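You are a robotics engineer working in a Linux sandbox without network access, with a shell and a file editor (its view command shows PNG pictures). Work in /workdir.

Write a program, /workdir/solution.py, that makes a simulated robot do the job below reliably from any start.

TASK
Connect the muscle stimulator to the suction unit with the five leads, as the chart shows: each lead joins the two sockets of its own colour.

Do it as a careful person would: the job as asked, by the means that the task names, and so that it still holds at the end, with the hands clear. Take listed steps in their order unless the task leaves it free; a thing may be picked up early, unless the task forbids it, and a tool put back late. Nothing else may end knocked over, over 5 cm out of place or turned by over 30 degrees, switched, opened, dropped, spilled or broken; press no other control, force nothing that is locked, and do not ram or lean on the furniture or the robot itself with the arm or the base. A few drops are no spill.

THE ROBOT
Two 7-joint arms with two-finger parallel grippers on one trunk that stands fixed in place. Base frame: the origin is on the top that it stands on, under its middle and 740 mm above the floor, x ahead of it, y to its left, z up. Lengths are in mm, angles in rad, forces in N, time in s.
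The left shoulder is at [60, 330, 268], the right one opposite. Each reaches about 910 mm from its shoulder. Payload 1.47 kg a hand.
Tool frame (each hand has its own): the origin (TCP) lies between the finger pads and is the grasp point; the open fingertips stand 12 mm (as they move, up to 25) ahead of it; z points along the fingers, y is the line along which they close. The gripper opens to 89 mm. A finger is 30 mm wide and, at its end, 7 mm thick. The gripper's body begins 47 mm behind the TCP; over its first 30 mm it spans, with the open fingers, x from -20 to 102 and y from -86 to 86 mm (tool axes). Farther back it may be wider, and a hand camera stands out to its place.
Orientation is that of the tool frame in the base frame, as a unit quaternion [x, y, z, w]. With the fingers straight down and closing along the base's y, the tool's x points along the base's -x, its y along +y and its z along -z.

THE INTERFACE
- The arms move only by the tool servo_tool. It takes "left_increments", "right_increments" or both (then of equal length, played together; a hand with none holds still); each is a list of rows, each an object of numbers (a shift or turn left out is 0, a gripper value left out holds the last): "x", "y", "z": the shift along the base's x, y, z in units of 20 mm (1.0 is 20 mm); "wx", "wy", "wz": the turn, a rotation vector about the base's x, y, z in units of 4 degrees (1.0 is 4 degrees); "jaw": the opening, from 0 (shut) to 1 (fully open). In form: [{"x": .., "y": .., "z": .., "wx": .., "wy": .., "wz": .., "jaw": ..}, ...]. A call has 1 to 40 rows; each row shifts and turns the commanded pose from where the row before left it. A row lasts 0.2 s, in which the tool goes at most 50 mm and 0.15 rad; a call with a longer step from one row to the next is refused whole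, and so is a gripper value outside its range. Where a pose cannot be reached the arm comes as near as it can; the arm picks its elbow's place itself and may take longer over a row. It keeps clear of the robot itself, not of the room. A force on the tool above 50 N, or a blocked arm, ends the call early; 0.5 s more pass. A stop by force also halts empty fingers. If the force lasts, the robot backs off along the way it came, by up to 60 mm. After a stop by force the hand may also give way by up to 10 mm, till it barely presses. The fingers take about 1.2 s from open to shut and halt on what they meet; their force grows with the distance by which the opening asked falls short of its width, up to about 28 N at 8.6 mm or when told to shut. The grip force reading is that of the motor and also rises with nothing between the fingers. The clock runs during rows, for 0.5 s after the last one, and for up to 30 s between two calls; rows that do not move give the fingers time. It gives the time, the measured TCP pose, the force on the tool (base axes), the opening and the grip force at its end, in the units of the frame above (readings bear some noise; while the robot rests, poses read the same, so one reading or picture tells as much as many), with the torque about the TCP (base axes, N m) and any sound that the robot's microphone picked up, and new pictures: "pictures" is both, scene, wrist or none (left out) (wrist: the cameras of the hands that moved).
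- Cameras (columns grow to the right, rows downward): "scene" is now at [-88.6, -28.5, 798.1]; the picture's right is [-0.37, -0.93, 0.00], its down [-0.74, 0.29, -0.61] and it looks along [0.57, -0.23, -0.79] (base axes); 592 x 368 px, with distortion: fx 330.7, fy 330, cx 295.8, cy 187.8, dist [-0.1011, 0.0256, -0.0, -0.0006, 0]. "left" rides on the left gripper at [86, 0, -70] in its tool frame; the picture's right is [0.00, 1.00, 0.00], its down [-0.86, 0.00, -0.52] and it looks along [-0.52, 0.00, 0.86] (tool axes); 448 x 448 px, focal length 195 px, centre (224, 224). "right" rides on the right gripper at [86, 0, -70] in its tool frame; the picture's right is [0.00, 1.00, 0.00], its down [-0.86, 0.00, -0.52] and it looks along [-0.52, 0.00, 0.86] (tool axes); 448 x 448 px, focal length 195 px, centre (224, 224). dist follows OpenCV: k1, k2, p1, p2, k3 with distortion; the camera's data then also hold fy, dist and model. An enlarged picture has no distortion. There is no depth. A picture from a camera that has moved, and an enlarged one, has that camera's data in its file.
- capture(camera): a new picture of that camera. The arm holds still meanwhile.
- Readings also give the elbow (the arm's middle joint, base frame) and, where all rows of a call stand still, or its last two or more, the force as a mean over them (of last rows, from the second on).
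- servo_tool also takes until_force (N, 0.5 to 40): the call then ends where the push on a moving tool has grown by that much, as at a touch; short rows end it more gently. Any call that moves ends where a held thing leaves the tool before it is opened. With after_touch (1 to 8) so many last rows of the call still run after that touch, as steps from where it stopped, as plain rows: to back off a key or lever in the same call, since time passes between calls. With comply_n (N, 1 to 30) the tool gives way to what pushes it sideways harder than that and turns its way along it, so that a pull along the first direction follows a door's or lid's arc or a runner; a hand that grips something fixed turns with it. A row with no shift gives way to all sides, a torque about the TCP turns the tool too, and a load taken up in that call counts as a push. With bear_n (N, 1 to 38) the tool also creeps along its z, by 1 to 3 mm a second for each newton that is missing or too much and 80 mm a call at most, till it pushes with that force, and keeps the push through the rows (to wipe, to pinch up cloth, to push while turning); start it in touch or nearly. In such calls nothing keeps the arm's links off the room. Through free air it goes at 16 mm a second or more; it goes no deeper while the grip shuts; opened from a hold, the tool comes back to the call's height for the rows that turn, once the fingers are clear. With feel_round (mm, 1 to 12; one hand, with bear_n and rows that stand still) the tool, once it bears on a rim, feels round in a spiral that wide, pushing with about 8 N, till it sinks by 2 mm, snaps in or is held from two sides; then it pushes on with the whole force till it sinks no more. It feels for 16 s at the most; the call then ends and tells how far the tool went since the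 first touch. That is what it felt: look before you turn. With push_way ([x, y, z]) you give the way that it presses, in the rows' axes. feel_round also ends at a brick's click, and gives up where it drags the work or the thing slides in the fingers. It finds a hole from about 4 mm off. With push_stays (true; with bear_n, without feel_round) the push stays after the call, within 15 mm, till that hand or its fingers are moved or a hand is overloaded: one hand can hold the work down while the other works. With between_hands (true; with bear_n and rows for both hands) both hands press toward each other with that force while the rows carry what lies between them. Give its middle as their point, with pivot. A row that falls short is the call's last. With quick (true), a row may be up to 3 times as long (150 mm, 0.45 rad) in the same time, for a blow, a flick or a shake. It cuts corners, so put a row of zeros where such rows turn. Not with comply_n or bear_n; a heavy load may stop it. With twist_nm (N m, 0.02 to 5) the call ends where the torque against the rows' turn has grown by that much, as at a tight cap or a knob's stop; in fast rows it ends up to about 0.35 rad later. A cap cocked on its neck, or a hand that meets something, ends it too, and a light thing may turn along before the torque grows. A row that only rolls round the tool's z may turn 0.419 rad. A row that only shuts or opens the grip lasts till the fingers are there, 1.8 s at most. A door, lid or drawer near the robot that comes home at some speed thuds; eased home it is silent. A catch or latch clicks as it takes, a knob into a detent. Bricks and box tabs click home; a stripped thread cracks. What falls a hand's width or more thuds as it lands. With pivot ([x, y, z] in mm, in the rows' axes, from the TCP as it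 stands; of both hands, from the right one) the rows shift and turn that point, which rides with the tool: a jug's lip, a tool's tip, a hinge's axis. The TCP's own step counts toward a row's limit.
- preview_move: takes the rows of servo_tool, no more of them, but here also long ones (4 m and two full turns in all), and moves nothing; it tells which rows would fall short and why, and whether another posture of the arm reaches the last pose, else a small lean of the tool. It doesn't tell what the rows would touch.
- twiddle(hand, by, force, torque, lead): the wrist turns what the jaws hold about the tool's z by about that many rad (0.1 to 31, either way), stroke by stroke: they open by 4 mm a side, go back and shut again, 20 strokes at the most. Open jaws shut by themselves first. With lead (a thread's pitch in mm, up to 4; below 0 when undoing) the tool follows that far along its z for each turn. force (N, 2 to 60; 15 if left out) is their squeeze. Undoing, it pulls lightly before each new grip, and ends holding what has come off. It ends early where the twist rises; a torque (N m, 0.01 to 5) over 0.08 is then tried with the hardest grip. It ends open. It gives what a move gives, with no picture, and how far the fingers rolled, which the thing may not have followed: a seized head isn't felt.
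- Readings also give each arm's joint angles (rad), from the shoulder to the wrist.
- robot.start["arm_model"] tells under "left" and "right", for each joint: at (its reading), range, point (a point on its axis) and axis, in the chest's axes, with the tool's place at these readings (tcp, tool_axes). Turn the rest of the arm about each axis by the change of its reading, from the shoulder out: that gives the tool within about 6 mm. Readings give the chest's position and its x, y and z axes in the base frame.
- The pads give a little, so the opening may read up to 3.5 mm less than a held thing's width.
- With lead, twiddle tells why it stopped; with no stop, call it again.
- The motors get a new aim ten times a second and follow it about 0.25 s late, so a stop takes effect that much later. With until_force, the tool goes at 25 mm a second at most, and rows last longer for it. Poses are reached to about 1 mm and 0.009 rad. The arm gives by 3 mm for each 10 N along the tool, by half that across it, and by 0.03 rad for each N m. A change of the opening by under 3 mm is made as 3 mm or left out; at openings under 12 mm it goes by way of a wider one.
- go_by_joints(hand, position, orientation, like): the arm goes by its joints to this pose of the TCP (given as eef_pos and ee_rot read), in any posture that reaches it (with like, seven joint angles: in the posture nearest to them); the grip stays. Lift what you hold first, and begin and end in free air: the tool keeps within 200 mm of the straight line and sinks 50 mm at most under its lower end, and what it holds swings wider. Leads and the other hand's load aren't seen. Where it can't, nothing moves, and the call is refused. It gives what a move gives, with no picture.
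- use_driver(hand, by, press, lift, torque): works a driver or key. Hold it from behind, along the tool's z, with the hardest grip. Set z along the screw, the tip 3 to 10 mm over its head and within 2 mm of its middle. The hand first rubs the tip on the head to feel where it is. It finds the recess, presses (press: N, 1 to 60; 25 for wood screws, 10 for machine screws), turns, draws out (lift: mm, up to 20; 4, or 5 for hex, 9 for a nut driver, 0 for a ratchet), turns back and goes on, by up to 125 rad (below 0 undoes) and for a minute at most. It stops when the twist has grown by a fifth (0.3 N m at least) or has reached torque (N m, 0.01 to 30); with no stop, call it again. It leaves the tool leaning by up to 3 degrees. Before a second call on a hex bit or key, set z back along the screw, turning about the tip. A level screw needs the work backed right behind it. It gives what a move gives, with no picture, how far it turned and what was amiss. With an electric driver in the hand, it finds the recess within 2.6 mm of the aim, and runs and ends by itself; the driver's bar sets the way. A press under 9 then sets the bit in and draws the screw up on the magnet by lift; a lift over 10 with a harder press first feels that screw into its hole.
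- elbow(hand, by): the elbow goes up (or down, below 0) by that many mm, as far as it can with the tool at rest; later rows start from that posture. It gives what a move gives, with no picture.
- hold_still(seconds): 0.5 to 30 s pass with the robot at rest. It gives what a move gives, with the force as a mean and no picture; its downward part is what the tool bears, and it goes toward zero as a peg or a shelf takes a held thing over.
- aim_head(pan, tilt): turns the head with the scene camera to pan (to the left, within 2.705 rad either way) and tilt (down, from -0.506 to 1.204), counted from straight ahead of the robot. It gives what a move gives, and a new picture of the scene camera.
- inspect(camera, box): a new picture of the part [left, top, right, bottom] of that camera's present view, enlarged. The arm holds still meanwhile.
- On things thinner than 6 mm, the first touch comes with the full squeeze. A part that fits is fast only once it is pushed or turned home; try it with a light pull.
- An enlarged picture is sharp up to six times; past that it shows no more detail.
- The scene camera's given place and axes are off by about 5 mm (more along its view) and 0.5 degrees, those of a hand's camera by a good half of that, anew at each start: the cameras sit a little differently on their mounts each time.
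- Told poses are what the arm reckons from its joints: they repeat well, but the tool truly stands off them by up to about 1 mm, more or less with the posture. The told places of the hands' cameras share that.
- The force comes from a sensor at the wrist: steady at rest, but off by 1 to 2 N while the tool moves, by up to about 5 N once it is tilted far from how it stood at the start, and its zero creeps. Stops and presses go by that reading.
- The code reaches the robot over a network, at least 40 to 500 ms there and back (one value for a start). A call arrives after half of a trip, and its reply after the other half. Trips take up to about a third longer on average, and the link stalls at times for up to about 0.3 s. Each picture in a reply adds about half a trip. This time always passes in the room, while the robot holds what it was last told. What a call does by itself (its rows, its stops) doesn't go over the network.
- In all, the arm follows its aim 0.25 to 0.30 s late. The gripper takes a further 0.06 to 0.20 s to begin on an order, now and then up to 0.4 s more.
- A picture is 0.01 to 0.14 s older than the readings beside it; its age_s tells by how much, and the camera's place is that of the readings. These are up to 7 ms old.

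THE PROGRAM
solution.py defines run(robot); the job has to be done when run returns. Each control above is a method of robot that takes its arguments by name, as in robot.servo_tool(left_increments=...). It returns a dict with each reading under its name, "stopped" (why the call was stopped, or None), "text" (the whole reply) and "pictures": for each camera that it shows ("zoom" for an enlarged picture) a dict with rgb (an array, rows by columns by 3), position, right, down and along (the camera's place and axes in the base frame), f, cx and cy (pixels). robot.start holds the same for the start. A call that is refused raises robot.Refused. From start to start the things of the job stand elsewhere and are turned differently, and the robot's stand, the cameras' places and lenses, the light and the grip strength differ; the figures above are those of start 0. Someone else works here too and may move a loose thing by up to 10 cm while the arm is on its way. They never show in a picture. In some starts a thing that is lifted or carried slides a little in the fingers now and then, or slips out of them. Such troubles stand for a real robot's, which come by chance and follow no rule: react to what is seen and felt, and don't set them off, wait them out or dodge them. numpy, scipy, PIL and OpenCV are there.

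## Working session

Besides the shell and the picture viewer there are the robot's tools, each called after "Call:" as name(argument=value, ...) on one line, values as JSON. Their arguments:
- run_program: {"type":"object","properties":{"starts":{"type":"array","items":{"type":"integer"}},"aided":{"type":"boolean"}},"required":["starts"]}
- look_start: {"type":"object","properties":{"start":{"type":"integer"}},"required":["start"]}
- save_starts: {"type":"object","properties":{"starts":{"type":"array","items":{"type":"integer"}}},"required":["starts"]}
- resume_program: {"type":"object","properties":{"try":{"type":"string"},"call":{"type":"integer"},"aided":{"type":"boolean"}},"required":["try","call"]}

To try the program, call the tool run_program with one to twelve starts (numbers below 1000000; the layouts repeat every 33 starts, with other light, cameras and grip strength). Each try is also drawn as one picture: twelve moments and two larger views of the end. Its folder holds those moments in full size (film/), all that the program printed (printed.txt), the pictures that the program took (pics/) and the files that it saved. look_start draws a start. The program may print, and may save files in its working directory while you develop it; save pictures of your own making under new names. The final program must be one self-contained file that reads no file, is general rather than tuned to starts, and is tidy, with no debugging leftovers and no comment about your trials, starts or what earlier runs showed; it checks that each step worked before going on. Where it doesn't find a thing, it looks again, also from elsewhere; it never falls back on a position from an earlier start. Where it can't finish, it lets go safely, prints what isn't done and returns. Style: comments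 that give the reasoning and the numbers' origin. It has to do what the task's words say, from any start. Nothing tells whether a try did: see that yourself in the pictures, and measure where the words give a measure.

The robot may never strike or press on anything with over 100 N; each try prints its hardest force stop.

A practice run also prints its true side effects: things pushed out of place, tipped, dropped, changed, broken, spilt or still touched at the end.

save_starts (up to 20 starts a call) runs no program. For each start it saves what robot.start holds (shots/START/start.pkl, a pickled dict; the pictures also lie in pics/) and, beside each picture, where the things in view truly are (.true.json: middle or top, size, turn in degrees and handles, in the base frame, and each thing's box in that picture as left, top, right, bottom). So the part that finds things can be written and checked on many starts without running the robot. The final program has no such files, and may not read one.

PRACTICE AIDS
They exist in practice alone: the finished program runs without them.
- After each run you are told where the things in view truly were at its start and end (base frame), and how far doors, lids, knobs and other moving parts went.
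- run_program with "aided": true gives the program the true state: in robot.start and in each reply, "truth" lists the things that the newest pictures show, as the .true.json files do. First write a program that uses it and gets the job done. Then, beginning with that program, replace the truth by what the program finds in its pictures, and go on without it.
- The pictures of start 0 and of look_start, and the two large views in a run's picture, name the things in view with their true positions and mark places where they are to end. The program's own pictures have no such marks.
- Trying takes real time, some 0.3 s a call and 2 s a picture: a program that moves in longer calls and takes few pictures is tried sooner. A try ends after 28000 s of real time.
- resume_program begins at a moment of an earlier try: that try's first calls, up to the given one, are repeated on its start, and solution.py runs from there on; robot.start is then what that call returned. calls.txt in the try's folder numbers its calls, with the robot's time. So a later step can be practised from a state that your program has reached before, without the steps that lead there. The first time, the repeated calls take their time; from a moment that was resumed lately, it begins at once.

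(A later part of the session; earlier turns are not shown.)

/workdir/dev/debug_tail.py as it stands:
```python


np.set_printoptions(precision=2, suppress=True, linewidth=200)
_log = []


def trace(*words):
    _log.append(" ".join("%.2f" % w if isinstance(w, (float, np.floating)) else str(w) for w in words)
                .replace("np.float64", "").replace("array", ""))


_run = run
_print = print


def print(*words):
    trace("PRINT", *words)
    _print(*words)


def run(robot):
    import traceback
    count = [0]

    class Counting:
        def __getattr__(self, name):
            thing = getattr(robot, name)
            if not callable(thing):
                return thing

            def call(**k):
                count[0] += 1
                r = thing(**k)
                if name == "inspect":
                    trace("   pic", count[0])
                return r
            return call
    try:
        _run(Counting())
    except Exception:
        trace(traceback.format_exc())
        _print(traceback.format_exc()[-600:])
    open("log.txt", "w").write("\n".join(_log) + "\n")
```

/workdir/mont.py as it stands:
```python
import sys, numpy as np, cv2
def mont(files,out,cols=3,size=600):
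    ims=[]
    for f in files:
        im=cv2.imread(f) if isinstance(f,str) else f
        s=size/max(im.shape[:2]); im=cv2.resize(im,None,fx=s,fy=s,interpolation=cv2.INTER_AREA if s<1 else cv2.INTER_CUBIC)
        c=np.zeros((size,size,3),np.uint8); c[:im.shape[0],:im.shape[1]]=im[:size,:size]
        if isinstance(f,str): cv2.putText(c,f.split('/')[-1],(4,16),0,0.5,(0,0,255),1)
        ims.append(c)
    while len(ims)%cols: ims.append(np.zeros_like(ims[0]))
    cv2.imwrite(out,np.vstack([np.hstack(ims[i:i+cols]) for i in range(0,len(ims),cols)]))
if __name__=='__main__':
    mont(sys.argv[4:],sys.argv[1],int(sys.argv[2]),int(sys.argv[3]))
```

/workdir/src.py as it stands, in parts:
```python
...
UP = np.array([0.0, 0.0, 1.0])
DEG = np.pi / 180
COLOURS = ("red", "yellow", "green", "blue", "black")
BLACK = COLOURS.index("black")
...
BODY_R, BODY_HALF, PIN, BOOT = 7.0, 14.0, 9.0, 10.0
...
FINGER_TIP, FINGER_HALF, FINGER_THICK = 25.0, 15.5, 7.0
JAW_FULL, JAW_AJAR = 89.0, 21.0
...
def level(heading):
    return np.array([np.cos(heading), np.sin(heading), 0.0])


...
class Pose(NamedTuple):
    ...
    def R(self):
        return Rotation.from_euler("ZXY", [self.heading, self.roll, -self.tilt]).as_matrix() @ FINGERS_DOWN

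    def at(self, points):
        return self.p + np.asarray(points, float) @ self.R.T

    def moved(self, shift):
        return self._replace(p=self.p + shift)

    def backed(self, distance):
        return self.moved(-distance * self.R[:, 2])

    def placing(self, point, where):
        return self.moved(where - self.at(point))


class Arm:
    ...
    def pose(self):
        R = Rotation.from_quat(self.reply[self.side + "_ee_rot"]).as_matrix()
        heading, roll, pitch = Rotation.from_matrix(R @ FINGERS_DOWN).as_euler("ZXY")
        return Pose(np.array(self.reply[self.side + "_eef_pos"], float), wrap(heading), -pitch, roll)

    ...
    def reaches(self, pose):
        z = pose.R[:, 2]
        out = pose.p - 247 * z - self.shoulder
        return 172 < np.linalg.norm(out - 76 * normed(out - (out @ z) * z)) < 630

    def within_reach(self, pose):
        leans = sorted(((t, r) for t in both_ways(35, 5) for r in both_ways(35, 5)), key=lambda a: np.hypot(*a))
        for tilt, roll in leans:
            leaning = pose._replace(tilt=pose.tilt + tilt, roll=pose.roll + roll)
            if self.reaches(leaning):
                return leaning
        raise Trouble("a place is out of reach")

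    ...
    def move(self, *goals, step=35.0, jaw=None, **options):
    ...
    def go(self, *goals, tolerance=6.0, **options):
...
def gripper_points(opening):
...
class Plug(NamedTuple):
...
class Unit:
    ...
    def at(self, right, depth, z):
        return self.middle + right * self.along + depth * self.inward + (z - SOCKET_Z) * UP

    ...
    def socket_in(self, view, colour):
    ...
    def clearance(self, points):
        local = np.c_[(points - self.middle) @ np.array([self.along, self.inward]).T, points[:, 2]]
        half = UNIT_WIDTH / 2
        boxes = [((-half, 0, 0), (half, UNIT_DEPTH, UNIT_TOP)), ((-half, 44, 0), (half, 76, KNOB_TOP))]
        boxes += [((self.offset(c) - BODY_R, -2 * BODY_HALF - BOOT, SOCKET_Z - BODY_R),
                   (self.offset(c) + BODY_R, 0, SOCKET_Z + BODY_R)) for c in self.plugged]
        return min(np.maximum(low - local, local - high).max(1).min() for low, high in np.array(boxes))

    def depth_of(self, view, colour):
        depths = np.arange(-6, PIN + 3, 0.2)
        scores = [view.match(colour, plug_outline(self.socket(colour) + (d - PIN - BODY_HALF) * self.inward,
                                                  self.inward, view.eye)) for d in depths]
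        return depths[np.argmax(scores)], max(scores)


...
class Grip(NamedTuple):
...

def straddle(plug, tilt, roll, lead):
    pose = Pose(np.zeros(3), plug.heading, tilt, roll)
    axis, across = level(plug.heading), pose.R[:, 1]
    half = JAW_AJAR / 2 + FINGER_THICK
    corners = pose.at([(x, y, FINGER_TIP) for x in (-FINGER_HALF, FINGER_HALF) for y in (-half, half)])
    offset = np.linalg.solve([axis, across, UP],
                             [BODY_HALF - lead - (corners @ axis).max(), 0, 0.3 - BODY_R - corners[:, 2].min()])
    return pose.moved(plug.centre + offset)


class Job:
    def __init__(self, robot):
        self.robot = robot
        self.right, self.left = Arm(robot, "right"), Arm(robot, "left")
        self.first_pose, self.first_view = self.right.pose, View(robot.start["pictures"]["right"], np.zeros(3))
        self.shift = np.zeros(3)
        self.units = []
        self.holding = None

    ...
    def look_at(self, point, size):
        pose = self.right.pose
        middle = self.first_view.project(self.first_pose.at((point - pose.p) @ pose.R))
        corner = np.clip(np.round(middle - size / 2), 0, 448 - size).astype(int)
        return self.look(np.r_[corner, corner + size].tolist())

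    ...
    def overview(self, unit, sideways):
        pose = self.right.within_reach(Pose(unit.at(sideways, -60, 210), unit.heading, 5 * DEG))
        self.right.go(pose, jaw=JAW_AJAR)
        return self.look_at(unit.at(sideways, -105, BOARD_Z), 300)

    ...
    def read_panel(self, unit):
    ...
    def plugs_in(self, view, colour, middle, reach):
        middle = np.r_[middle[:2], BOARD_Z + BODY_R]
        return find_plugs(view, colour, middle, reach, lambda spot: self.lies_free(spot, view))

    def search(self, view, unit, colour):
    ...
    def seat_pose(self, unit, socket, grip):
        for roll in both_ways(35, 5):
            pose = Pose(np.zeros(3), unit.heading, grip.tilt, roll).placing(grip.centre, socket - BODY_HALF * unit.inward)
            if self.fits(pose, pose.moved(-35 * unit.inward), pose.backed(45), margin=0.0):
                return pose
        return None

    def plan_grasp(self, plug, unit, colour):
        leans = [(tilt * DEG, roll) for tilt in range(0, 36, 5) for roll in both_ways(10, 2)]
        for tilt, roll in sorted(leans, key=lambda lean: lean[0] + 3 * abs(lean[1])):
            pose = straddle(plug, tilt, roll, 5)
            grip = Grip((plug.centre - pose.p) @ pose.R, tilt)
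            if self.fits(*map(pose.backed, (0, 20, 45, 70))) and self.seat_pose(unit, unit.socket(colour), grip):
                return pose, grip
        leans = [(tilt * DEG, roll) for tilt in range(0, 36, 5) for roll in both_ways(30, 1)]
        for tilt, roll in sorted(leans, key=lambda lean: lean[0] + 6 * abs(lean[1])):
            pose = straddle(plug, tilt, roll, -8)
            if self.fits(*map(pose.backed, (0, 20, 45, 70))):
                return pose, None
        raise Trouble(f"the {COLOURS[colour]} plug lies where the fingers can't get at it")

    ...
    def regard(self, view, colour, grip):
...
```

```bash
cd /workdir && ls runs runs/013_start0 && grep -v '   pic' runs/013_start0/log.txt | cut -c1-230 | head -150; nproc
```

```text
runs:
002_start1
004_start0
005_start0
006_start0
007_start0
008_start0
009_start0
010_start0
011_start0
012_start1
012_start12
012_start29
012_start32
012_start40
012_start5
013_start0

runs/013_start0:
calls.txt
film
film.png
log.txt
pics
printed.txt
solution.py
rough [ 336.59 -191.86    0.13] [0, 1, 3, 2, 4]
calibrate [-2.85  0.82  2.95] 1.00
unit [ 339.24 -190.07    0.13] [0, 1, 3, 2, 4] 0.75
rough [ 594.85 -157.53    0.13] [1, 0, 2, 3, 4]
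unit [ 597.23 -155.5     0.13] [1, 0, 2, 3, 4] 0.75
hold [346.3  -91.72 118.49] [  7.6   0.  -20. ]
stopped left stopped in row 15 (left hand): the force on the tool changed by as much as was asked; the  [ 0.3 -0.2  0.3]
held [-7.2 14.4 33.6] [ 1.1  -0.38  0.91]
panel [ 0.05 -0.52 -0.  ] 0.74
depths [11.8   0.14 11.8   0.09 11.8   0.15 11.8   0.11 11.8   0.24]
== black 24.90
plug Plug(centre=([ 254.04, -297.59,   17.  ]), heading=(3.2725166462890205), score=(0.8758823871612549)) near [Plug(centre=([ 254.35, -296.94,   17.  ]), heading=(3.2783066214513457), score=(0.8809990882873535))]
grasp [187.83  10.     0.  ] Grip(centre=([-6.87,  0.  , 22.14]), tilt=0.17453292519943295)
down [0.84 0.39 0.19] [ 0.1 -1.5  2.5]
shut 14.10 28.20 [-0.1 -0.7  1.3]
in hand [ 0.   -0.27 -0.05] 4.57 0.81
socket [-0.  -1.1] 0.76
seat [97.56  9.89  0.  ]
profile -1.5/0 -0.2/0 1.4/2 1.8/4 1.8/6 3.3/7 3.7/10 4.2/12 4.4/12 4.9/15 5.4/17 9.0/13 9.4/17 | lat [-0.56  0.06  0.5  -0.2 ] [-0.07  0.58 -1.9   3.2 ]
depth ((10.800000000000015), np.float32(0.62943524)) tool 9.42
panel [ 0.57 -0.53  0.  ] 0.73
depths [11.8   0.15 11.8   0.09 11.8   0.15 11.8   0.12 11.2   0.83]
== green 59.50
plug Plug(centre=([ 246.12, -236.86,   17.  ]), heading=(3.287832772951128), score=(0.7336285710334778)) near [Plug(centre=([ 246.41, -236.06,   17.  ]), heading=(3.278797431830966), score=(0.8507767915725708))]
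grasp [187.86  15.   -21.  ] None
stopped right stopped in row 11 (right hand): the force on the tool changed by as much as was asked; the [-0.6  0.4  2.3]
down [ 2.18 -1.13  5.04] [-0.6  0.4  2.3]
PRINT the fingers met something on the way down
panel [ 0.26 -0.53  0.  ] 0.72
depths [11.8   0.15 11.8   0.1  11.8   0.15 11.8   0.12 11.2   0.8 ]
== green 76.60
plug Plug(centre=([ 246.51, -237.39,   17.  ]), heading=(3.2877265067906287), score=(0.7343389391899109)) near [Plug(centre=([ 246.34, -236.38,   17.  ]), heading=(3.2807762255473474), score=(0.8549213409423828))]
grasp [187.97  15.   -21.  ] None
stopped right stopped in row 11 (right hand): the force on the tool changed by as much as was asked; the [-0.8  1.   0.8]
down [ 1.63 -0.01  4.24] [-0.8  1.   0.8]
stopped right stopped in row 4 (right hand): the force on the tool changed by as much as was asked; the  [-1.1 -0.1  1.9]
raked [-2.34 25.72  8.04]
panel [ 0.12 -0.17 -0.  ] 0.72
depths [11.8   0.14 11.8   0.08 11.8   0.15 11.8   0.12 11.6   0.81]
== green 95.00
plug Plug(centre=([ 246.56, -237.87,   17.  ]), heading=(3.2943589326062854), score=(0.7376312613487244)) near [Plug(centre=([ 246.68, -236.85,   17.  ]), heading=(3.284784149387605), score=(0.8562420010566711))]
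grasp [188.2  15.  -21. ] None
down [-0.45 -0.14  0.54] [0.2 0.7 0.2]
stopped right stopped in row 5 (right hand): the force on the tool changed by as much as was asked; the  [-1.   1.6  3.2]
raked [-2.16 24.47  6.84]
panel [ 0.43 -0.27  0.  ] 0.74
depths [11.8   0.14 11.8   0.09 11.8   0.15 11.8   0.11 10.8   0.83]
== blue 111.40
plug Plug(centre=([ 263.38, -360.57,   17.  ]), heading=(3.286878211222246), score=(0.8219560384750366)) near [Plug(centre=([ 263.72, -359.95,   17.  ]), heading=(3.2929471298839372), score=(0.8564518094062805))]
grasp [188.67  10.     0.  ] Grip(centre=([-6.87,  0.  , 22.14]), tilt=0.17453292519943295)
down [ 0.7   0.05 -0.11] [ 0.   0.4 -0.2]
shut 14.10 27.60 [ 0.   0.5 -0.4]
in hand [0.49 0.17 0.3 ] 1.61 0.60
socket [-0.11 -1.4 ] 0.97
seat [97.68 10.02  0.  ]
profile -1.6/-0 -0.7/0 1.0/3 1.3/4 1.9/7 3.5/9 3.9/11 4.7/15 5.0/16 5.7/18 8.6/16 9.8/16 | lat [-0.33  0.11  0.03  0.4 ] [-0.81 -0.08 -2.36  2.8 ]
depth ((8.400000000000013), np.float32(0.46547028)) tool 9.75
panel [ 0.22 -0.25 -0.  ] 0.71
depths [11.8   0.14 11.8   0.09  8.6   0.53 11.8   0.11 11.    0.82]
== yellow 142.10
plug Plug(centre=([ 251.1 , -269.79,   17.  ]), heading=(3.270625704302978), score=(0.7250698804855347)) near [Plug(centre=([ 251.31, -268.92,   17.  ]), heading=(3.2794287635976738), score=(0.8640328645706177))]
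grasp [187.9  10.   -2. ] Grip(centre=([-6.76,  0.  , 22.74]), tilt=0.17453292519943295)
stopped right stopped in row 12 (right hand): the force on the tool changed by as much as was asked; the [0.7 0.4 0.2]
down [ 0.58 -0.51 -0.31] [0.7 0.4 0.2]
shut 14.10 28.10 [ 0.1  0.5 -0.1]
in hand [-0.05 -0.65  0.1 ] 1.17 0.65
socket [ 0.03 -0.69] 0.96
seat [97.64  9.86  0.  ]
off 0.48
profile -1.7/0 0.3/1 1.4/3 2.8/1 3.8/7 4.3/8 4.8/11 7.1/11 8.0/11 8.8/14 8.8/19 9.0/24 9.7/27 | lat [ 0.   -0.02 -0.21  0.3 ] [-0.18  0.34 -1.89  5.2 ]
depth ((6.000000000000011), np.float32(0.45759282)) tool 7.72
panel [-0.01 -0.11 -0.  ] 0.69
depths [11.8   0.14  5.2   0.54  9.    0.51 11.8   0.13 10.8   0.84]
== red 176.20
plug Plug(centre=([ 259.67, -330.29,   17.  ]), heading=(3.2844948250117785), score=(0.787790834903717)) near [Plug(centre=([ 260.2 , -329.73,   17.  ]), heading=(3.28846662618005), score=(0.8461821675300598))]
grasp [188.42  10.     0.  ] Grip(centre=([-6.87,  0.  , 22.14]), tilt=0.17453292519943295)
down [-0.1  -0.02  0.69] [ 0.   0.7 -0.5]
shut 14.10 28.50 [0.6 0.1 2.2]
in hand [ 0.15 -0.69  0.23] 1.89 0.66
socket [ 0.33 -1.82] 0.98
seat [97.6  10.13 10.  ]
off 0.72
profile -1.6/0 0.2/0 1.0/1 2.4/4 3.6/5 4.6/7 5.7/9 7.0/8 8.5/8 9.7/11 9.7/16 | lat [0.2  0.1  0.06 0.1 ] [ 0.1   0.3  -1.67  1.6 ]
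depth ((7.000000000000011), np.float32(0.47003675)) tool 7.96
panel [ 0.29 -0.26  0.  ] 0.67
depths [ 7.8   0.55  4.4   0.47  9.    0.52 11.8   0.12 10.8   0.82]
hold [604.24 -57.14 118.49] [  7.62   0.   -20.  ]
stopped left stopped in row 16 (left hand): the force on the tool changed by as much as was asked; the  [-0.2 -0.1  0.5]
held [-10.7  11.4  32.5] [ 0.76 -0.26  0.41]
panel [ 1.7  -1.91  0.  ] 0.74
depths [11.8   0.13 11.8   0.15 11.8   0.12 11.8   0.14 11.8   0.23]
== yellow 224.70
plug Plug(centre=([ 701.24, -209.43,   17.  ]), heading=(0.27521977601305536), score=(0.7386348843574524)) near [Plug(centre=([ 700.02, -209.65,   17.  ]), heading=(0.27414331554083016), score=(0.8584557771682739))]
grasp [15.71  0.    0.  ] Grip(centre=([-6.5,  0. , 18.3]), tilt=0.0)
down [-0.96 -0.39  0.  ] [0.4 0.9 1. ]
shut 13.60 27.80 [-0.1  1.8  1.3]
in hand [ 0.46 -0.14  0.23] 1.76 0.69
socket [ 0.33 -1.35] 0.96
seat [97.68 -0.02  0.  ]
profile -1.6/0 -0.1/1 0.8/2 1.5/4 1.9/5 3.0/7 3.1/8 3.5/9 3.9/11 4.4/13 4.8/14 6.2/14 7.7/15 9.0/15 9.0/17 | lat [-0.45  0.69  0.4  -0.5 ] [-0.3   0.73 -2.33  3.7 ]
depth ((8.600000000000012), np.float32(0.46026197)) tool 9.09
panel [ 0.52 -1.04 -0.  ] 0.72
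depths [ 9.2   0.52 11.8   0.16 11.8   0.12 11.8   0.14 11.8   0.23]
== red 260.10
plug Plug(centre=([ 667.36, -281.48,   17.  ]), heading=(0.10604686925104323), score=(0.7796949744224548)) near [Plug(centre=([ 666.3, -282.1,   17. ]), heading=(0.10973649601824564), score=(0.716758131980896))]
grasp [6.29 0.   0.  ] Grip(centre=([-6.5, -0. , 18.3]), tilt=0.0)
stopped right stopped in row 12 (right hand): the force on the tool changed by as much as was asked; the [-0.1  0.5  1.8]
down [-0.14  0.52  3.4 ] [-0.1  0.5  1.8]
shut 14.10 27.80 [0.9 2.8 1.4]
in hand [-0.79  0.02 -0.95] 0.39 0.73
socket [ 0.27 -1.17] 0.92
seat [97.56  0.13  0.  ]
off 0.61
profile -1.0/0 -0.5/1 -0.5/4 -0.4/6 -0.1/7 0.6/8 0.8/8 0.9/10 3.5/9 3.6/11 3.7/12 4.0/14 4.6/15 4.9/17 7.3/15 8.5/16 8.5/17 8.5/20 8.6/21 | lat [ 0.6  -0.09 -0.14 -0.3 ] [-0.42 -1.94 -1.49 -0.7 ]
depth ((8.000000000000012), np.float32(0.5353078)) tool 8.60
panel [ 0.62 -0.37 -0.  ] 0.69
depths [11.8   0.48 11.8   0.49 11.8   0.11 11.8   0.14 11.8   0.23]
== green 298.50
plug Plug(centre=([ 701.17, -178.67,   17.  ]), heading=(0.12024139072965578), score=(0.72850501537323)) near [Plug(centre=([ 699.81, -178.77,   17.  ]), heading=(0.10944136923495285), score=(0.8437904715538025))]
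grasp [ 6.27  5.   20.  ] None
down [ 0.78 -0.74  0.44] [ 0.5  0.3 -0.1]
stopped right stopped in row 7 (right hand): the force on the tool changed by as much as was asked; the  [-0.1  0.   2.3]
raked [-1.75 17.11  9.94]
panel [ 0.23 -0.19 -0.  ] 0.70
depths [ 8.8   0.51  9.    0.54 11.8   0.11 11.8   0.14 11.8   0.24]
== green 315.50
plug Plug(centre=([ 701.78, -179.33,   17.  ]), heading=(0.11992332254517113), score=(0.7321751117706299)) near [Plug(centre=([ 700.78, -178.97,   17.  ]), heading=(0.11568547326903189), score=(0.8483871817588806))]
grasp [ 6.63  5.   20.  ] None
down [ 0.26 -1.17 -0.46] [ 0.5  0.5 -0.3]
stopped right stopped in row 7 (right hand): the force on the tool changed by as much as was asked; the  [0.1 0.6 2.4]
raked [-1.5  18.4   9.84]
panel [ 0.35 -0.34 -0.  ] 0.70
depths [ 8.4   0.49  9.    0.51 11.8   0.11 11.8   0.14 11.8   0.24]
== green 332.10
plug Plug(centre=([ 702.05, -179.69,   17.  ]), heading=(0.12916617410033948), score=(0.7246999740600586)) near [Plug(centre=([ 700.77, -179.63,   17.  ]), heading=(0.12531347818665217), score=(0.8431386947631836))]
grasp [ 7.18  5.   20.  ] None
down [ 0.3  -0.36  0.14] [0.6 0.6 0. ]
stopped right stopped in row 8 (right hand): the force on the tool changed by as much as was asked; the  [0.2 0.9 2.1]
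raked [-0.99 16.04 10.34]
panel [ 0.13 -0.66 -0.  ] 0.70
depths [11.8   0.47  8.8   0.5  11.8   0.11 11.8   0.13 11.8   0.23]
== blue 350.20
plug Plug(centre=([ 725.26, -302.46,   17.  ]), heading=(0.1215015560341306), score=(0.8111648559570312)) near [Plug(centre=([ 724.57, -302.34,   17.  ]), heading=(0.12113973617584839), score=(0.8537330627441406))]
grasp [6.94 0.   0.  ] Grip(centre=([-6.5, -0. , 18.3]), tilt=0.0)
down [0.78 0.13 0.1 ] [ 0.7  0.6 -0.1]
shut 13.60 27.60 [ 0.4  0.9 -0.1]
in hand [-0.04 -0.1  -0.  ] 5.83 0.74
socket [-0.13 -0.79] 0.95
seat [97.31 -0.21  0.  ]
off 1.05
2
```

View /workdir/start0/pics/000_scene.png

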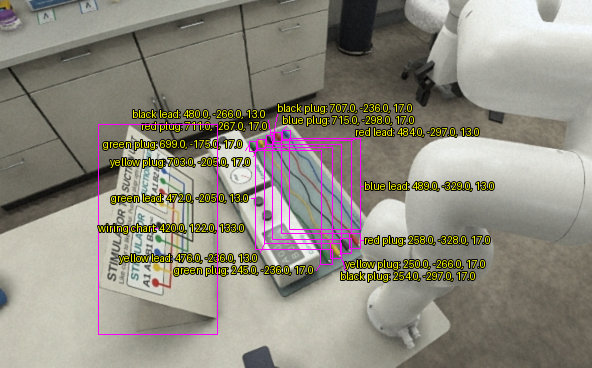

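View /workdir/runs/013_start0/film.png

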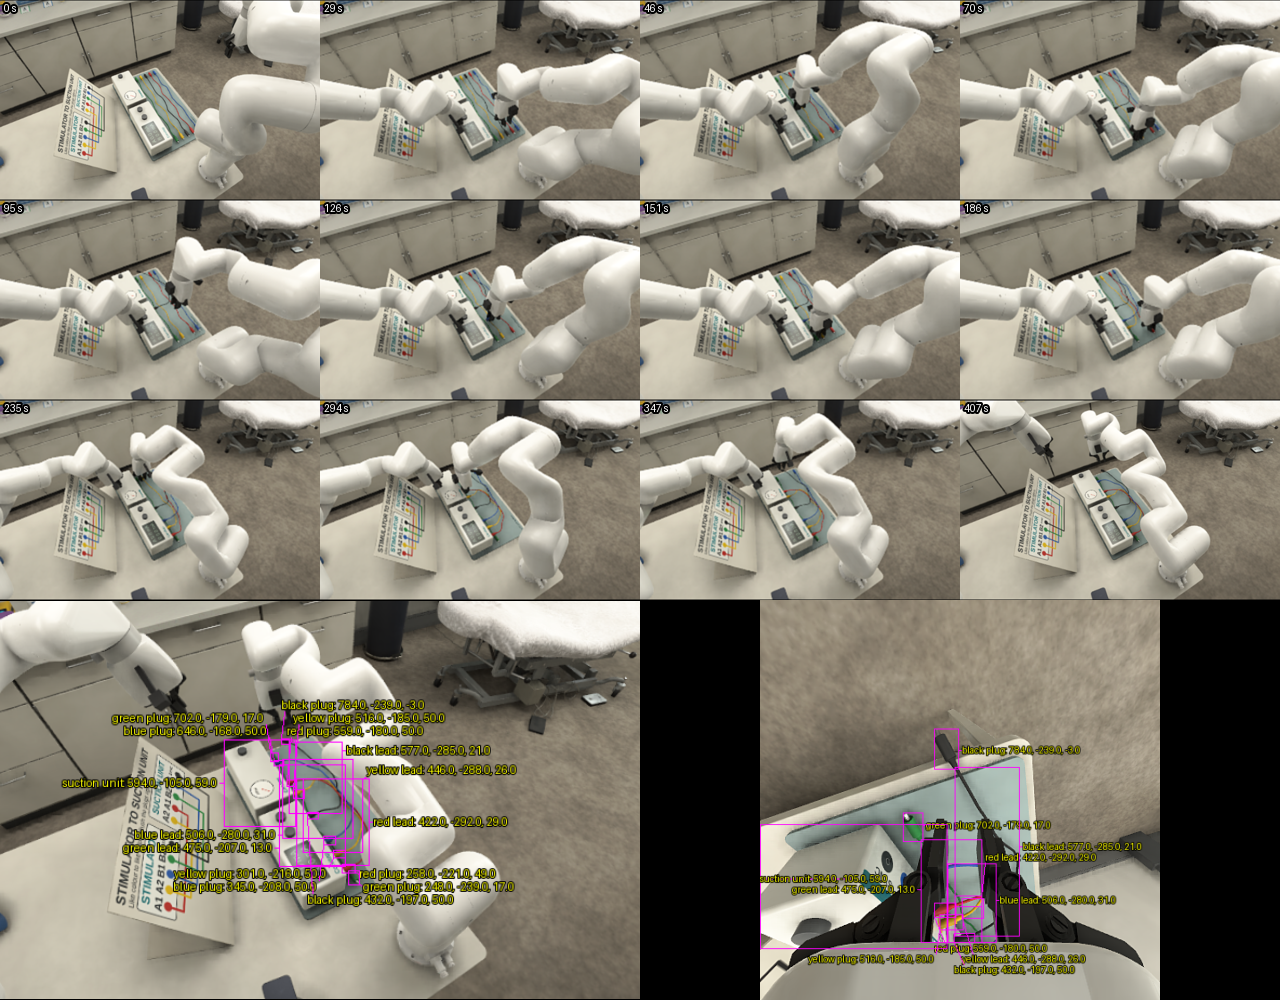

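```bash
cd /workdir && python3 dev/rp.py 013_start0 4 420 panel && head -70 runs/013_start0/calls.txt | cut -c1-150
```

```text
1 1.8 s servo_tool
2 4.1 s go_by_joints
3 4.9 s servo_tool
4 5.0 s inspect
5 7.4 s servo_tool
6 7.5 s inspect
7 9.4 s servo_tool
8 9.5 s inspect
9 12.1 s servo_tool
10 12.1 s inspect
11 16.6 s servo_tool
12 20.1 s servo_tool
13 22.3 s servo_tool
14 24.9 s servo_tool
15 25.0 s inspect
16 29.3 s servo_tool
17 29.4 s inspect
18 31.0 s servo_tool
19 33.8 s servo_tool
20 35.2 s servo_tool
21 39.7 s servo_tool
22 39.7 s inspect
23 40.9 s servo_tool
24 41.9 s servo_tool
25 42.9 s servo_tool
26 43.7 s servo_tool
27 44.5 s servo_tool
28 45.3 s servo_tool
29 46.2 s servo_tool
30 47.0 s servo_tool
31 47.8 s servo_tool
32 48.6 s servo_tool
33 49.4 s servo_tool
34 50.2 s servo_tool
35 51.0 s servo_tool
36 51.8 s servo_tool
37 52.6 s servo_tool
38 53.4 s servo_tool
39 54.6 s servo_tool
40 54.7 s inspect
41 56.5 s servo_tool
42 57.8 s servo_tool
43 59.5 s servo_tool
44 59.6 s inspect
45 64.5 s servo_tool
46 64.6 s inspect
47 66.3 s servo_tool
48 67.3 s servo_tool
49 70.2 s servo_tool
50 71.2 s servo_tool
51 72.4 s servo_tool
52 76.6 s servo_tool
53 76.7 s inspect
54 81.5 s servo_tool
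55 81.6 s inspect
56 83.4 s servo_tool
57 84.4 s servo_tool
58 85.4 s servo_tool
59 88.4 s servo_tool
60 89.8 s servo_tool
61 91.0 s servo_tool
62 95.0 s servo_tool
63 95.1 s inspect
64 99.9 s servo_tool
65 100.0 s inspect
66 101.8 s servo_tool
67 104.6 s servo_tool
68 106.2 s servo_tool
69 107.4 s servo_tool
70 111.4 s servo_tool
```

View /workdir/v/a.png

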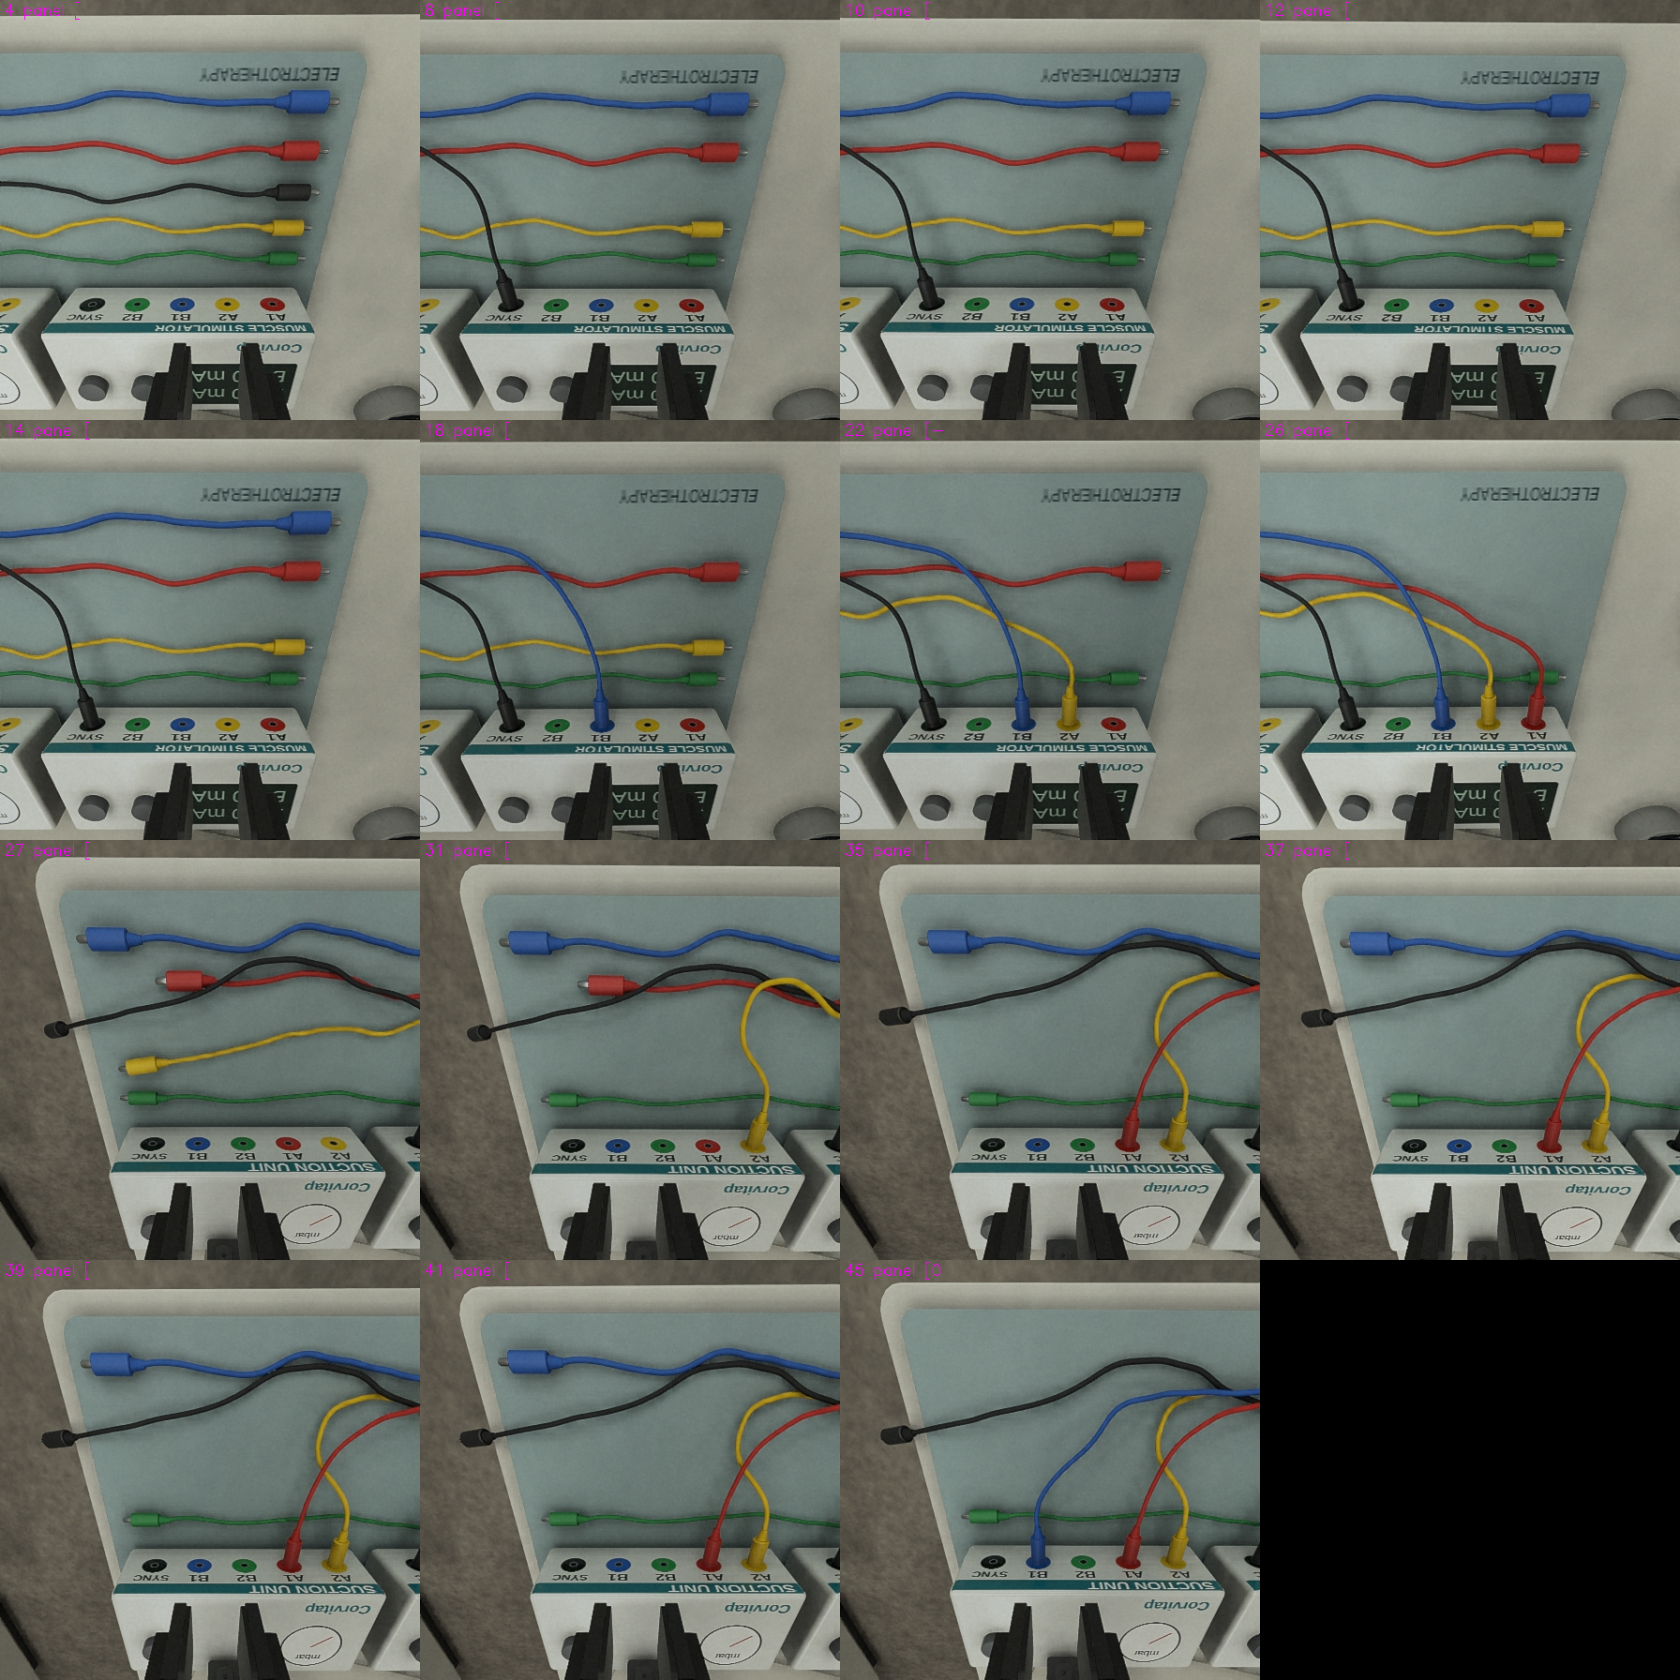

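```bash
cd /workdir && cat > mkexp.sh <<'EOF'
#!/bin/sh
cd /workdir && cat src.py dev/exp_head.py "$1" dev/debug_tail.py > solution.py && python3 -c "import solution"
EOF
chmod +x mkexp.sh
cat > dev/exp_head.py <<'EOF'


def restore(robot, shift, places, holding=None):
    robot.start["pictures"] = robot.capture(camera="right")["pictures"]
    job = Job(robot)
    job.shift = np.array(shift, float)
    job.units = [Unit(places[0], [0, 1, 3, 2, 4]), Unit(places[1], [1, 0, 2, 3, 4])]
    job.holding = None if holding is None else job.units[holding]
    return job


def S0(robot, holding=0):
    return restore(robot, [-2.85, 0.82, 2.95], [[339.3, -190.6, 0.1325], [597.23, -155.5, 0.1325]], holding)


def far_plugs(job):
    unit = job.units[1]
    view = job.overview(unit, 30)
    mid = (job.units[0].middle + unit.middle) / 2 - 35.5 * unit.inward
    for c in range(5):
        for p in job.plugs_in(view, c, view.eye, 300):
            d = p.centre - mid
            print(COLOURS[c], "u %.0f v %.0f head %.0f score %.2f" % (d @ unit.along, d @ unit.inward, np.degrees(p.heading - unit.place[2]), p.score))
EOF
cat > dev/e1.py <<'EOF'


def run(robot):
    job = S0(robot)
    unit = job.units[0]
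    arm = job.right
    grip = Grip(np.array([-6.87, 0, 22.14]), arm.pose.tilt)
    start = arm.pose
    c0 = start.at(grip.centre)
    colour = BLACK
    socket = unit.socket(colour)
    seat = job.seat_pose(unit, socket, grip)
    def P(c, h):
        return arm.within_reach(Pose(np.zeros(3), unit.place[2] + h * DEG, grip.tilt).placing(grip.centre, c))
    z = 70
    a = np.r_[c0[:2], z]
    b = np.r_[(socket - 90 * unit.inward)[:2], z]
    arm.go(P(a, 180), P(a, 90), P(b, 90), seat.moved(-35 * unit.inward).backed(-30 * grip.tilt), step=25)
    view = job.look_at(socket - 18 * unit.inward, 130)
    seen, score = job.regard(view, colour, grip)
    socket, score = unit.socket_in(view, colour)
    grip = grip._replace(centre=grip.centre + [0, seen.centre[1], 0])
    seat = job.seat_pose(unit, socket, grip)
    arm.go(seat.moved(-(PIN + 3) * unit.inward), tolerance=0.8)
    t = arm.reply["t"]
    arm.move(seat.moved(22 * unit.inward), step=1.2, until_force=22)
    print(arm.reply["text"][:900], arm.reply["t"] - t)
    view = job.look_at(socket - 18 * unit.inward, 130)
    print("depth", unit.depth_of(view, colour), "tool", (arm.pose.at(grip.centre) - socket) @ unit.inward + 23)
    job.regard(view, colour, grip)
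    arm.grip(JAW_AJAR)
    arm.go(arm.pose.backed(50))
    far_plugs(job)
EOF
./mkexp.sh dev/e1.py
```

```text
(no output)
```

Call:
resume_program(try="013_start0", call=20)

```text
start 0: the program ran to its end; ended at 54 s after 11 calls; force stops 0; side effects: es stim is still touched; picture: runs/014_start0/film.png
truly, at the start (base frame, mm): red lead middle [484.0, -297.0, 13.0]; red plug middle [258.0, -328.0, 17.0], turned 98.0 degrees; red plug middle [711.0, -267.0, 17.0], turned 99.0 degrees; yellow lead middle [476.0, -236.0, 13.0]; yellow plug middle [250.0, -266.0, 17.0], turned 98.0 degrees; yellow plug middle [703.0, -205.0, 17.0], turned -83.0 degrees; blue lead middle [489.0, -329.0, 13.0]; blue plug middle [262.0, -359.0, 17.0], turned 100.0 degrees; blue plug middle [715.0, -298.0, 17.0], turned -83.0 degrees; green lead middle [472.0, -205.0, 13.0]; green plug middle [245.0, -236.0, 17.0], turned 98.0 degrees; green plug middle [699.0, -175.0, 17.0], turned -83.0 degrees; black lead middle [480.0, -266.0, 13.0]; black plug middle [254.0, -297.0, 17.0], turned 101.0 degrees; black plug middle [707.0, -236.0, 17.0], turned -83.0 degrees; wiring chart middle [420.0, 122.0, 133.0], turned -11.0 degrees
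truly, at the end (base frame, mm): red lead middle [485.0, -298.0, 13.0]; red plug middle [258.0, -329.0, 17.0], turned 98.0 degrees; red plug middle [712.0, -267.0, 17.0], turned 100.0 degrees; yellow lead middle [476.0, -236.0, 13.0]; yellow plug middle [250.0, -267.0, 17.0], turned 97.0 degrees; yellow plug middle [703.0, -206.0, 17.0], turned 99.0 degrees; blue lead middle [489.0, -329.0, 13.0]; blue plug middle [716.0, -298.0, 17.0], turned 98.0 degrees; green lead middle [472.0, -205.0, 13.0]; green plug middle [246.0, -236.0, 17.0], turned -82.0 degrees; green plug middle [699.0, -175.0, 17.0], turned 98.0 degrees; black lead middle [475.0, -300.0, 25.0]; black plug middle [428.0, -193.0, 50.0], turned 179.0 degrees; black plug middle [648.0, -251.0, 17.0], turned -77.0 degrees; muscle stimulator middle [332.0, -136.0, 59.0], turned 8.0 degrees; suction unit middle [590.0, -101.0, 59.0], turned 8.0 degrees
t: 48.3
left_eef_pos: [349.0, -94.8, 119.2]
left_ee_rot: [-0.064, 0.982, -0.178, 0.011]
left_contact_force: [-6.1, 9.7, 32.8]
left_still pressing with: 32
left_ft_torque: [0.15, 0.28, -0.18]
left_width: 0.0
left_grip_force: 23.2
left_joint angles: [2.916, -0.353, -2.0, 2.327, -0.326, 0.375, -1.885]
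left_elbow: [188.8, 310.9, 535.1]
right_eef_pos: [429.8, -205.0, 70.1]
right_ee_rot: [0.748, -0.657, -0.066, -0.057]
right_contact_force: [0.8, -1.1, -1.6]
right_ft_torque: [-0.09, -0.06, 0.0]
right_width: 14.1
right_grip_force: 27.4
right_joint angles: [-0.035, 0.024, 0.302, 2.543, 0.311, 0.576, 1.447]
right_elbow: [117.9, -315.9, 559.8]
right joints allow a turn about the tool's z of: [1.571, -4.363]
chest position: [-0.2, 0.1, 268.1]
chest axes: [[1.0, 0.0, 0.0003], [0.0, 1.0, -0.0001], [-0.0003, 0.0001, 1.0]]
head pan, tilt: [-0.379, 0.916]
heard: snap
stopped in row 19 (right hand): the f 4.399999999999999
depth (np.float64(10.800000000000015), np.float32(0.6351477)) tool 8.451421776928994
red u 228 v -90 head 0 score 0.78
yellow u 229 v -29 head -0 score 0.73
green u 228 v 2 head -0 score 0.72
blue u 229 v -121 head -0 score 0.81
black u 168 v -66 head 5 score 0.85
```

```bash
cd /workdir && python3 - <<'EOF'
s=open('src.py').read()
a=s.index("def straddle(")
b=s.index("class Job:")
s=s[:a]+'''def straddle(plug, tilt, roll, lead, opening):
    pose = Pose(np.zeros(3), plug.heading, tilt, roll)
    axis, across = level(plug.heading), pose.R[:, 1]
    half = opening / 2 + FINGER_THICK
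    corners = pose.at([(x, y, FINGER_TIP) for x in (-FINGER_HALF, FINGER_HALF) for y in (-half, half)])
    offset = np.linalg.solve([axis, across, UP],
                             [BODY_HALF - lead - (corners @ axis).max(), 0, 0.3 - BODY_R - corners[:, 2].min()])
    return pose.moved(plug.centre + offset)


'''+s[b:]
s=s.replace("straddle(plug, tilt, roll, 5)","straddle(plug, tilt, roll, 5, JAW_AJAR)").replace("straddle(plug, tilt, roll, -8)","straddle(plug, tilt, roll, -8, JAW_AJAR)")
open('src.py','w').write(s)
EOF
cat >> dev/exp_head.py <<'EOF'


def seat_it(job, unit, colour, grip):
    arm = job.right
    socket = unit.socket(colour)
    view = job.look_at(socket - 18 * unit.inward, 130)
    seen, score = job.regard(view, colour, grip)
    socket, score = unit.socket_in(view, colour)
    grip = grip._replace(centre=grip.centre + [0, seen.centre[1], 0])
    seat = job.seat_pose(unit, socket, grip)
    arm.go(seat.moved(-(PIN + 3) * unit.inward), tolerance=0.8)
    t = arm.reply["t"]
    arm.move(seat.moved(22 * unit.inward), step=1.2, until_force=22)
    print([(k, v) for k, v in arm.reply.items() if not k.startswith(("left", "right", "chest", "text", "pictures", "head "))])
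    view = job.look_at(socket - 18 * unit.inward, 130)
    print("depth", unit.depth_of(view, colour), "tool", (arm.pose.at(grip.centre) - socket) @ unit.inward + 23)
    job.regard(view, colour, grip)
    arm.grip(JAW_AJAR)
    arm.go(arm.pose.backed(50))
    unit.plugged.add(colour)
EOF
cat > dev/e1.py <<'EOF'


def run(robot):
    job = S0(robot)
    unit = job.units[0]
    arm = job.right
    grip = Grip(np.array([-6.87, 0, 22.14]), arm.pose.tilt)
    start = arm.pose
    c0 = start.at(grip.centre)
    colour = BLACK
    socket = unit.socket(colour)
    seat = job.seat_pose(unit, socket, grip)
    def P(c, h):
        return arm.within_reach(Pose(np.zeros(3), unit.place[2] + h * DEG, grip.tilt).placing(grip.centre, c))
    z = 70
    a = np.r_[c0[:2], z]
    b = np.r_[(socket - 90 * unit.inward)[:2], z]
    arm.go(P(a + 8 * unit.along, 180), P(a + 48 * unit.along, 90), P(b, 90), seat.moved(-35 * unit.inward).backed(-30 * grip.tilt), step=25)
    seat_it(job, unit, colour, grip)
    far_plugs(job)
    view, depths = job.read_panel(unit)
    colour = 2
    plug = job.search(view, unit, colour)
    pose, grip = job.plan_grasp(plug, unit, colour)
    above = pose.backed(70)
    arm.go(above.moved((140 - above.p[2]) * UP), above, jaw=JAW_AJAR)
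    view = job.look_at(plug.centre, 130)
    plug = job.plugs_in(view, colour, plug.centre, 40)[0]
    print(plug, np.degrees(pose[1:]))
    job.look_at(plug.centre, 130)
EOF
./mkexp.sh dev/e1.py
```

```text
(no output)
```

Call:
resume_program(try="013_start0", call=20)

```text
start 0: the program ran to its end; ended at 62 s after 15 calls; force stops 0; side effects: es stim is still touched; picture: runs/015_start0/film.png
truly, at the start (base frame, mm): red lead middle [484.0, -297.0, 13.0]; red plug middle [258.0, -328.0, 17.0], turned 98.0 degrees; red plug middle [711.0, -267.0, 17.0], turned 99.0 degrees; yellow lead middle [476.0, -236.0, 13.0]; yellow plug middle [250.0, -266.0, 17.0], turned 98.0 degrees; yellow plug middle [703.0, -205.0, 17.0], turned -83.0 degrees; blue lead middle [489.0, -329.0, 13.0]; blue plug middle [262.0, -359.0, 17.0], turned 100.0 degrees; blue plug middle [715.0, -298.0, 17.0], turned -83.0 degrees; green lead middle [472.0, -205.0, 13.0]; green plug middle [245.0, -236.0, 17.0], turned 98.0 degrees; green plug middle [699.0, -175.0, 17.0], turned -83.0 degrees; black lead middle [480.0, -266.0, 13.0]; black plug middle [254.0, -297.0, 17.0], turned 101.0 degrees; black plug middle [707.0, -236.0, 17.0], turned -83.0 degrees; wiring chart middle [420.0, 122.0, 133.0], turned -11.0 degrees
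truly, at the end (base frame, mm): red lead middle [485.0, -298.0, 13.0]; red plug middle [258.0, -329.0, 17.0], turned 67.0 degrees; red plug middle [712.0, -268.0, 17.0], turned -89.0 degrees; yellow lead middle [476.0, -236.0, 13.0]; yellow plug middle [250.0, -267.0, 17.0], turned -81.0 degrees; yellow plug middle [703.0, -206.0, 17.0], turned 98.0 degrees; blue lead middle [489.0, -329.0, 13.0]; blue plug middle [262.0, -359.0, 17.0], turned -82.0 degrees; blue plug middle [716.0, -298.0, 17.0], turned 98.0 degrees; green lead middle [472.0, -205.0, 13.0]; green plug middle [246.0, -236.0, 17.0], turned -82.0 degrees; green plug middle [699.0, -175.0, 17.0], turned 98.0 degrees; black lead middle [522.0, -309.0, 21.0]; black plug middle [428.0, -193.0, 50.0], turned 173.0 degrees; black plug middle [696.0, -241.0, 17.0], turned -62.0 degrees; muscle stimulator middle [332.0, -136.0, 59.0], turned 8.0 degrees
[('stopped', "stopped in row 20 (right hand): the force on the tool changed by as much as was asked; the commanded pose now lies on the row's line, as far along as the tool got"), ('t', 46.9), ('heard', 'snap'), ('stopped in row 20 (right hand)', "the force on the tool changed by as much as was asked; the commanded pose now lies on the row's line, as far along as the tool got")]
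depth (np.float64(10.800000000000015), np.float32(0.62740004)) tool 8.168332515508888
red u 229 v -91 head -0 score 0.79
yellow u 229 v -29 head -0 score 0.72
green u 229 v 2 head -0 score 0.73
blue u 229 v -122 head -0 score 0.82
black u 217 v -62 head 20 score 0.88
Plug(centre=array([ 246.17, -236.13,   17.  ]), heading=np.float64(3.280101892492578), score=np.float64(0.8592829704284668)) [188.16  15.   -21.  ]
```

```bash
cd /workdir; tail -3 runs/015_start0/calls.txt; grep -v '  pic' runs/015_start0/log.txt | cut -c1-200
```

```text
33 61.7 s servo_tool
34 61.8 s inspect
35 62.1 s inspect
in hand [-0.41  0.08 -0.42] 4.66 0.80
socket [-0.3  -0.79] 0.79
stopped right stopped in row 20 (right hand): the force on the tool changed by as much as was asked; the [ 1.2 -1.1 -1.9]
PRINT [('stopped', "stopped in row 20 (right hand): the force on the tool changed by as much as was asked; the commanded pose now lies on the row's line, as far along as the tool got"), ('t', 46.9), (
PRINT depth ((10.800000000000015), np.float32(0.62740004)) tool 8.17
in hand [ 0.99 -0.77  0.52] 14.18 0.71
PRINT red u 229 v -91 head -0 score 0.79
PRINT yellow u 229 v -29 head -0 score 0.72
PRINT green u 229 v 2 head -0 score 0.73
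PRINT blue u 229 v -122 head -0 score 0.82
PRINT black u 217 v -62 head 20 score 0.88
panel [ 0.67 -0.45 -0.  ] 0.72
depths [11.8   0.15 11.8   0.09 11.8   0.15 11.8   0.12 11.2   0.78]
PRINT Plug(centre=([ 246.17, -236.13,   17.  ]), heading=(3.280101892492578), score=(0.8592829704284668)) [188.16  15.   -21.  ]
```

```bash
cd /workdir && cat > dev/e2.py <<'EOF'


def run(robot):
    job = S0(robot)
    unit = job.units[0]
    unit.place += [0.67, -0.45, 0]
    unit.plugged = {BLACK}
    arm = job.right
    colour = 2
    plug = Plug(np.array([246.17, -236.13, 17]), 3.2801, 1)
    pose = straddle(plug, 15 * DEG, -21 * DEG, -8, 19)
    print([unit.clearance(pose.moved(z * UP).at(gripper_points(19))) for z in (0, 10, 25)], arm.reaches(pose.moved(22 * UP)))
    arm.go(pose.moved(22 * UP), tolerance=0.8, jaw=18)
    print("w", arm.width)
    arm.move(pose.moved(-3 * UP), step=2.0, until_force=6)
    print("down", arm.pose.p - pose.p, arm.force)
    job.look_at(plug.centre, 130)
    arm.move(arm.pose.moved(-1.2 * UP), jaw=0)
    arm.grip(0)
    print("shut", arm.width, arm.pose.p - pose.p, arm.force)
    job.look_at(plug.centre, 130)
    up = arm.pose.moved(22 * UP)
    over = up.moved(-62 * unit.inward)
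    arm.go(up, over)
    print("lifted", arm.width)
    job.look_at(plug.centre + over.p - pose.p, 130)
    arm.go(over.moved(-20.5 * UP))
    arm.grip(JAW_AJAR)
    arm.go(arm.pose.backed(70))
    view = job.look_at(plug.centre - 62 * unit.inward, 200)
    print(job.plugs_in(view, colour, plug.centre - 62 * unit.inward, 40), plug.centre - 62 * unit.inward)
EOF
./mkexp.sh dev/e2.py
```

```text
(no output)
```

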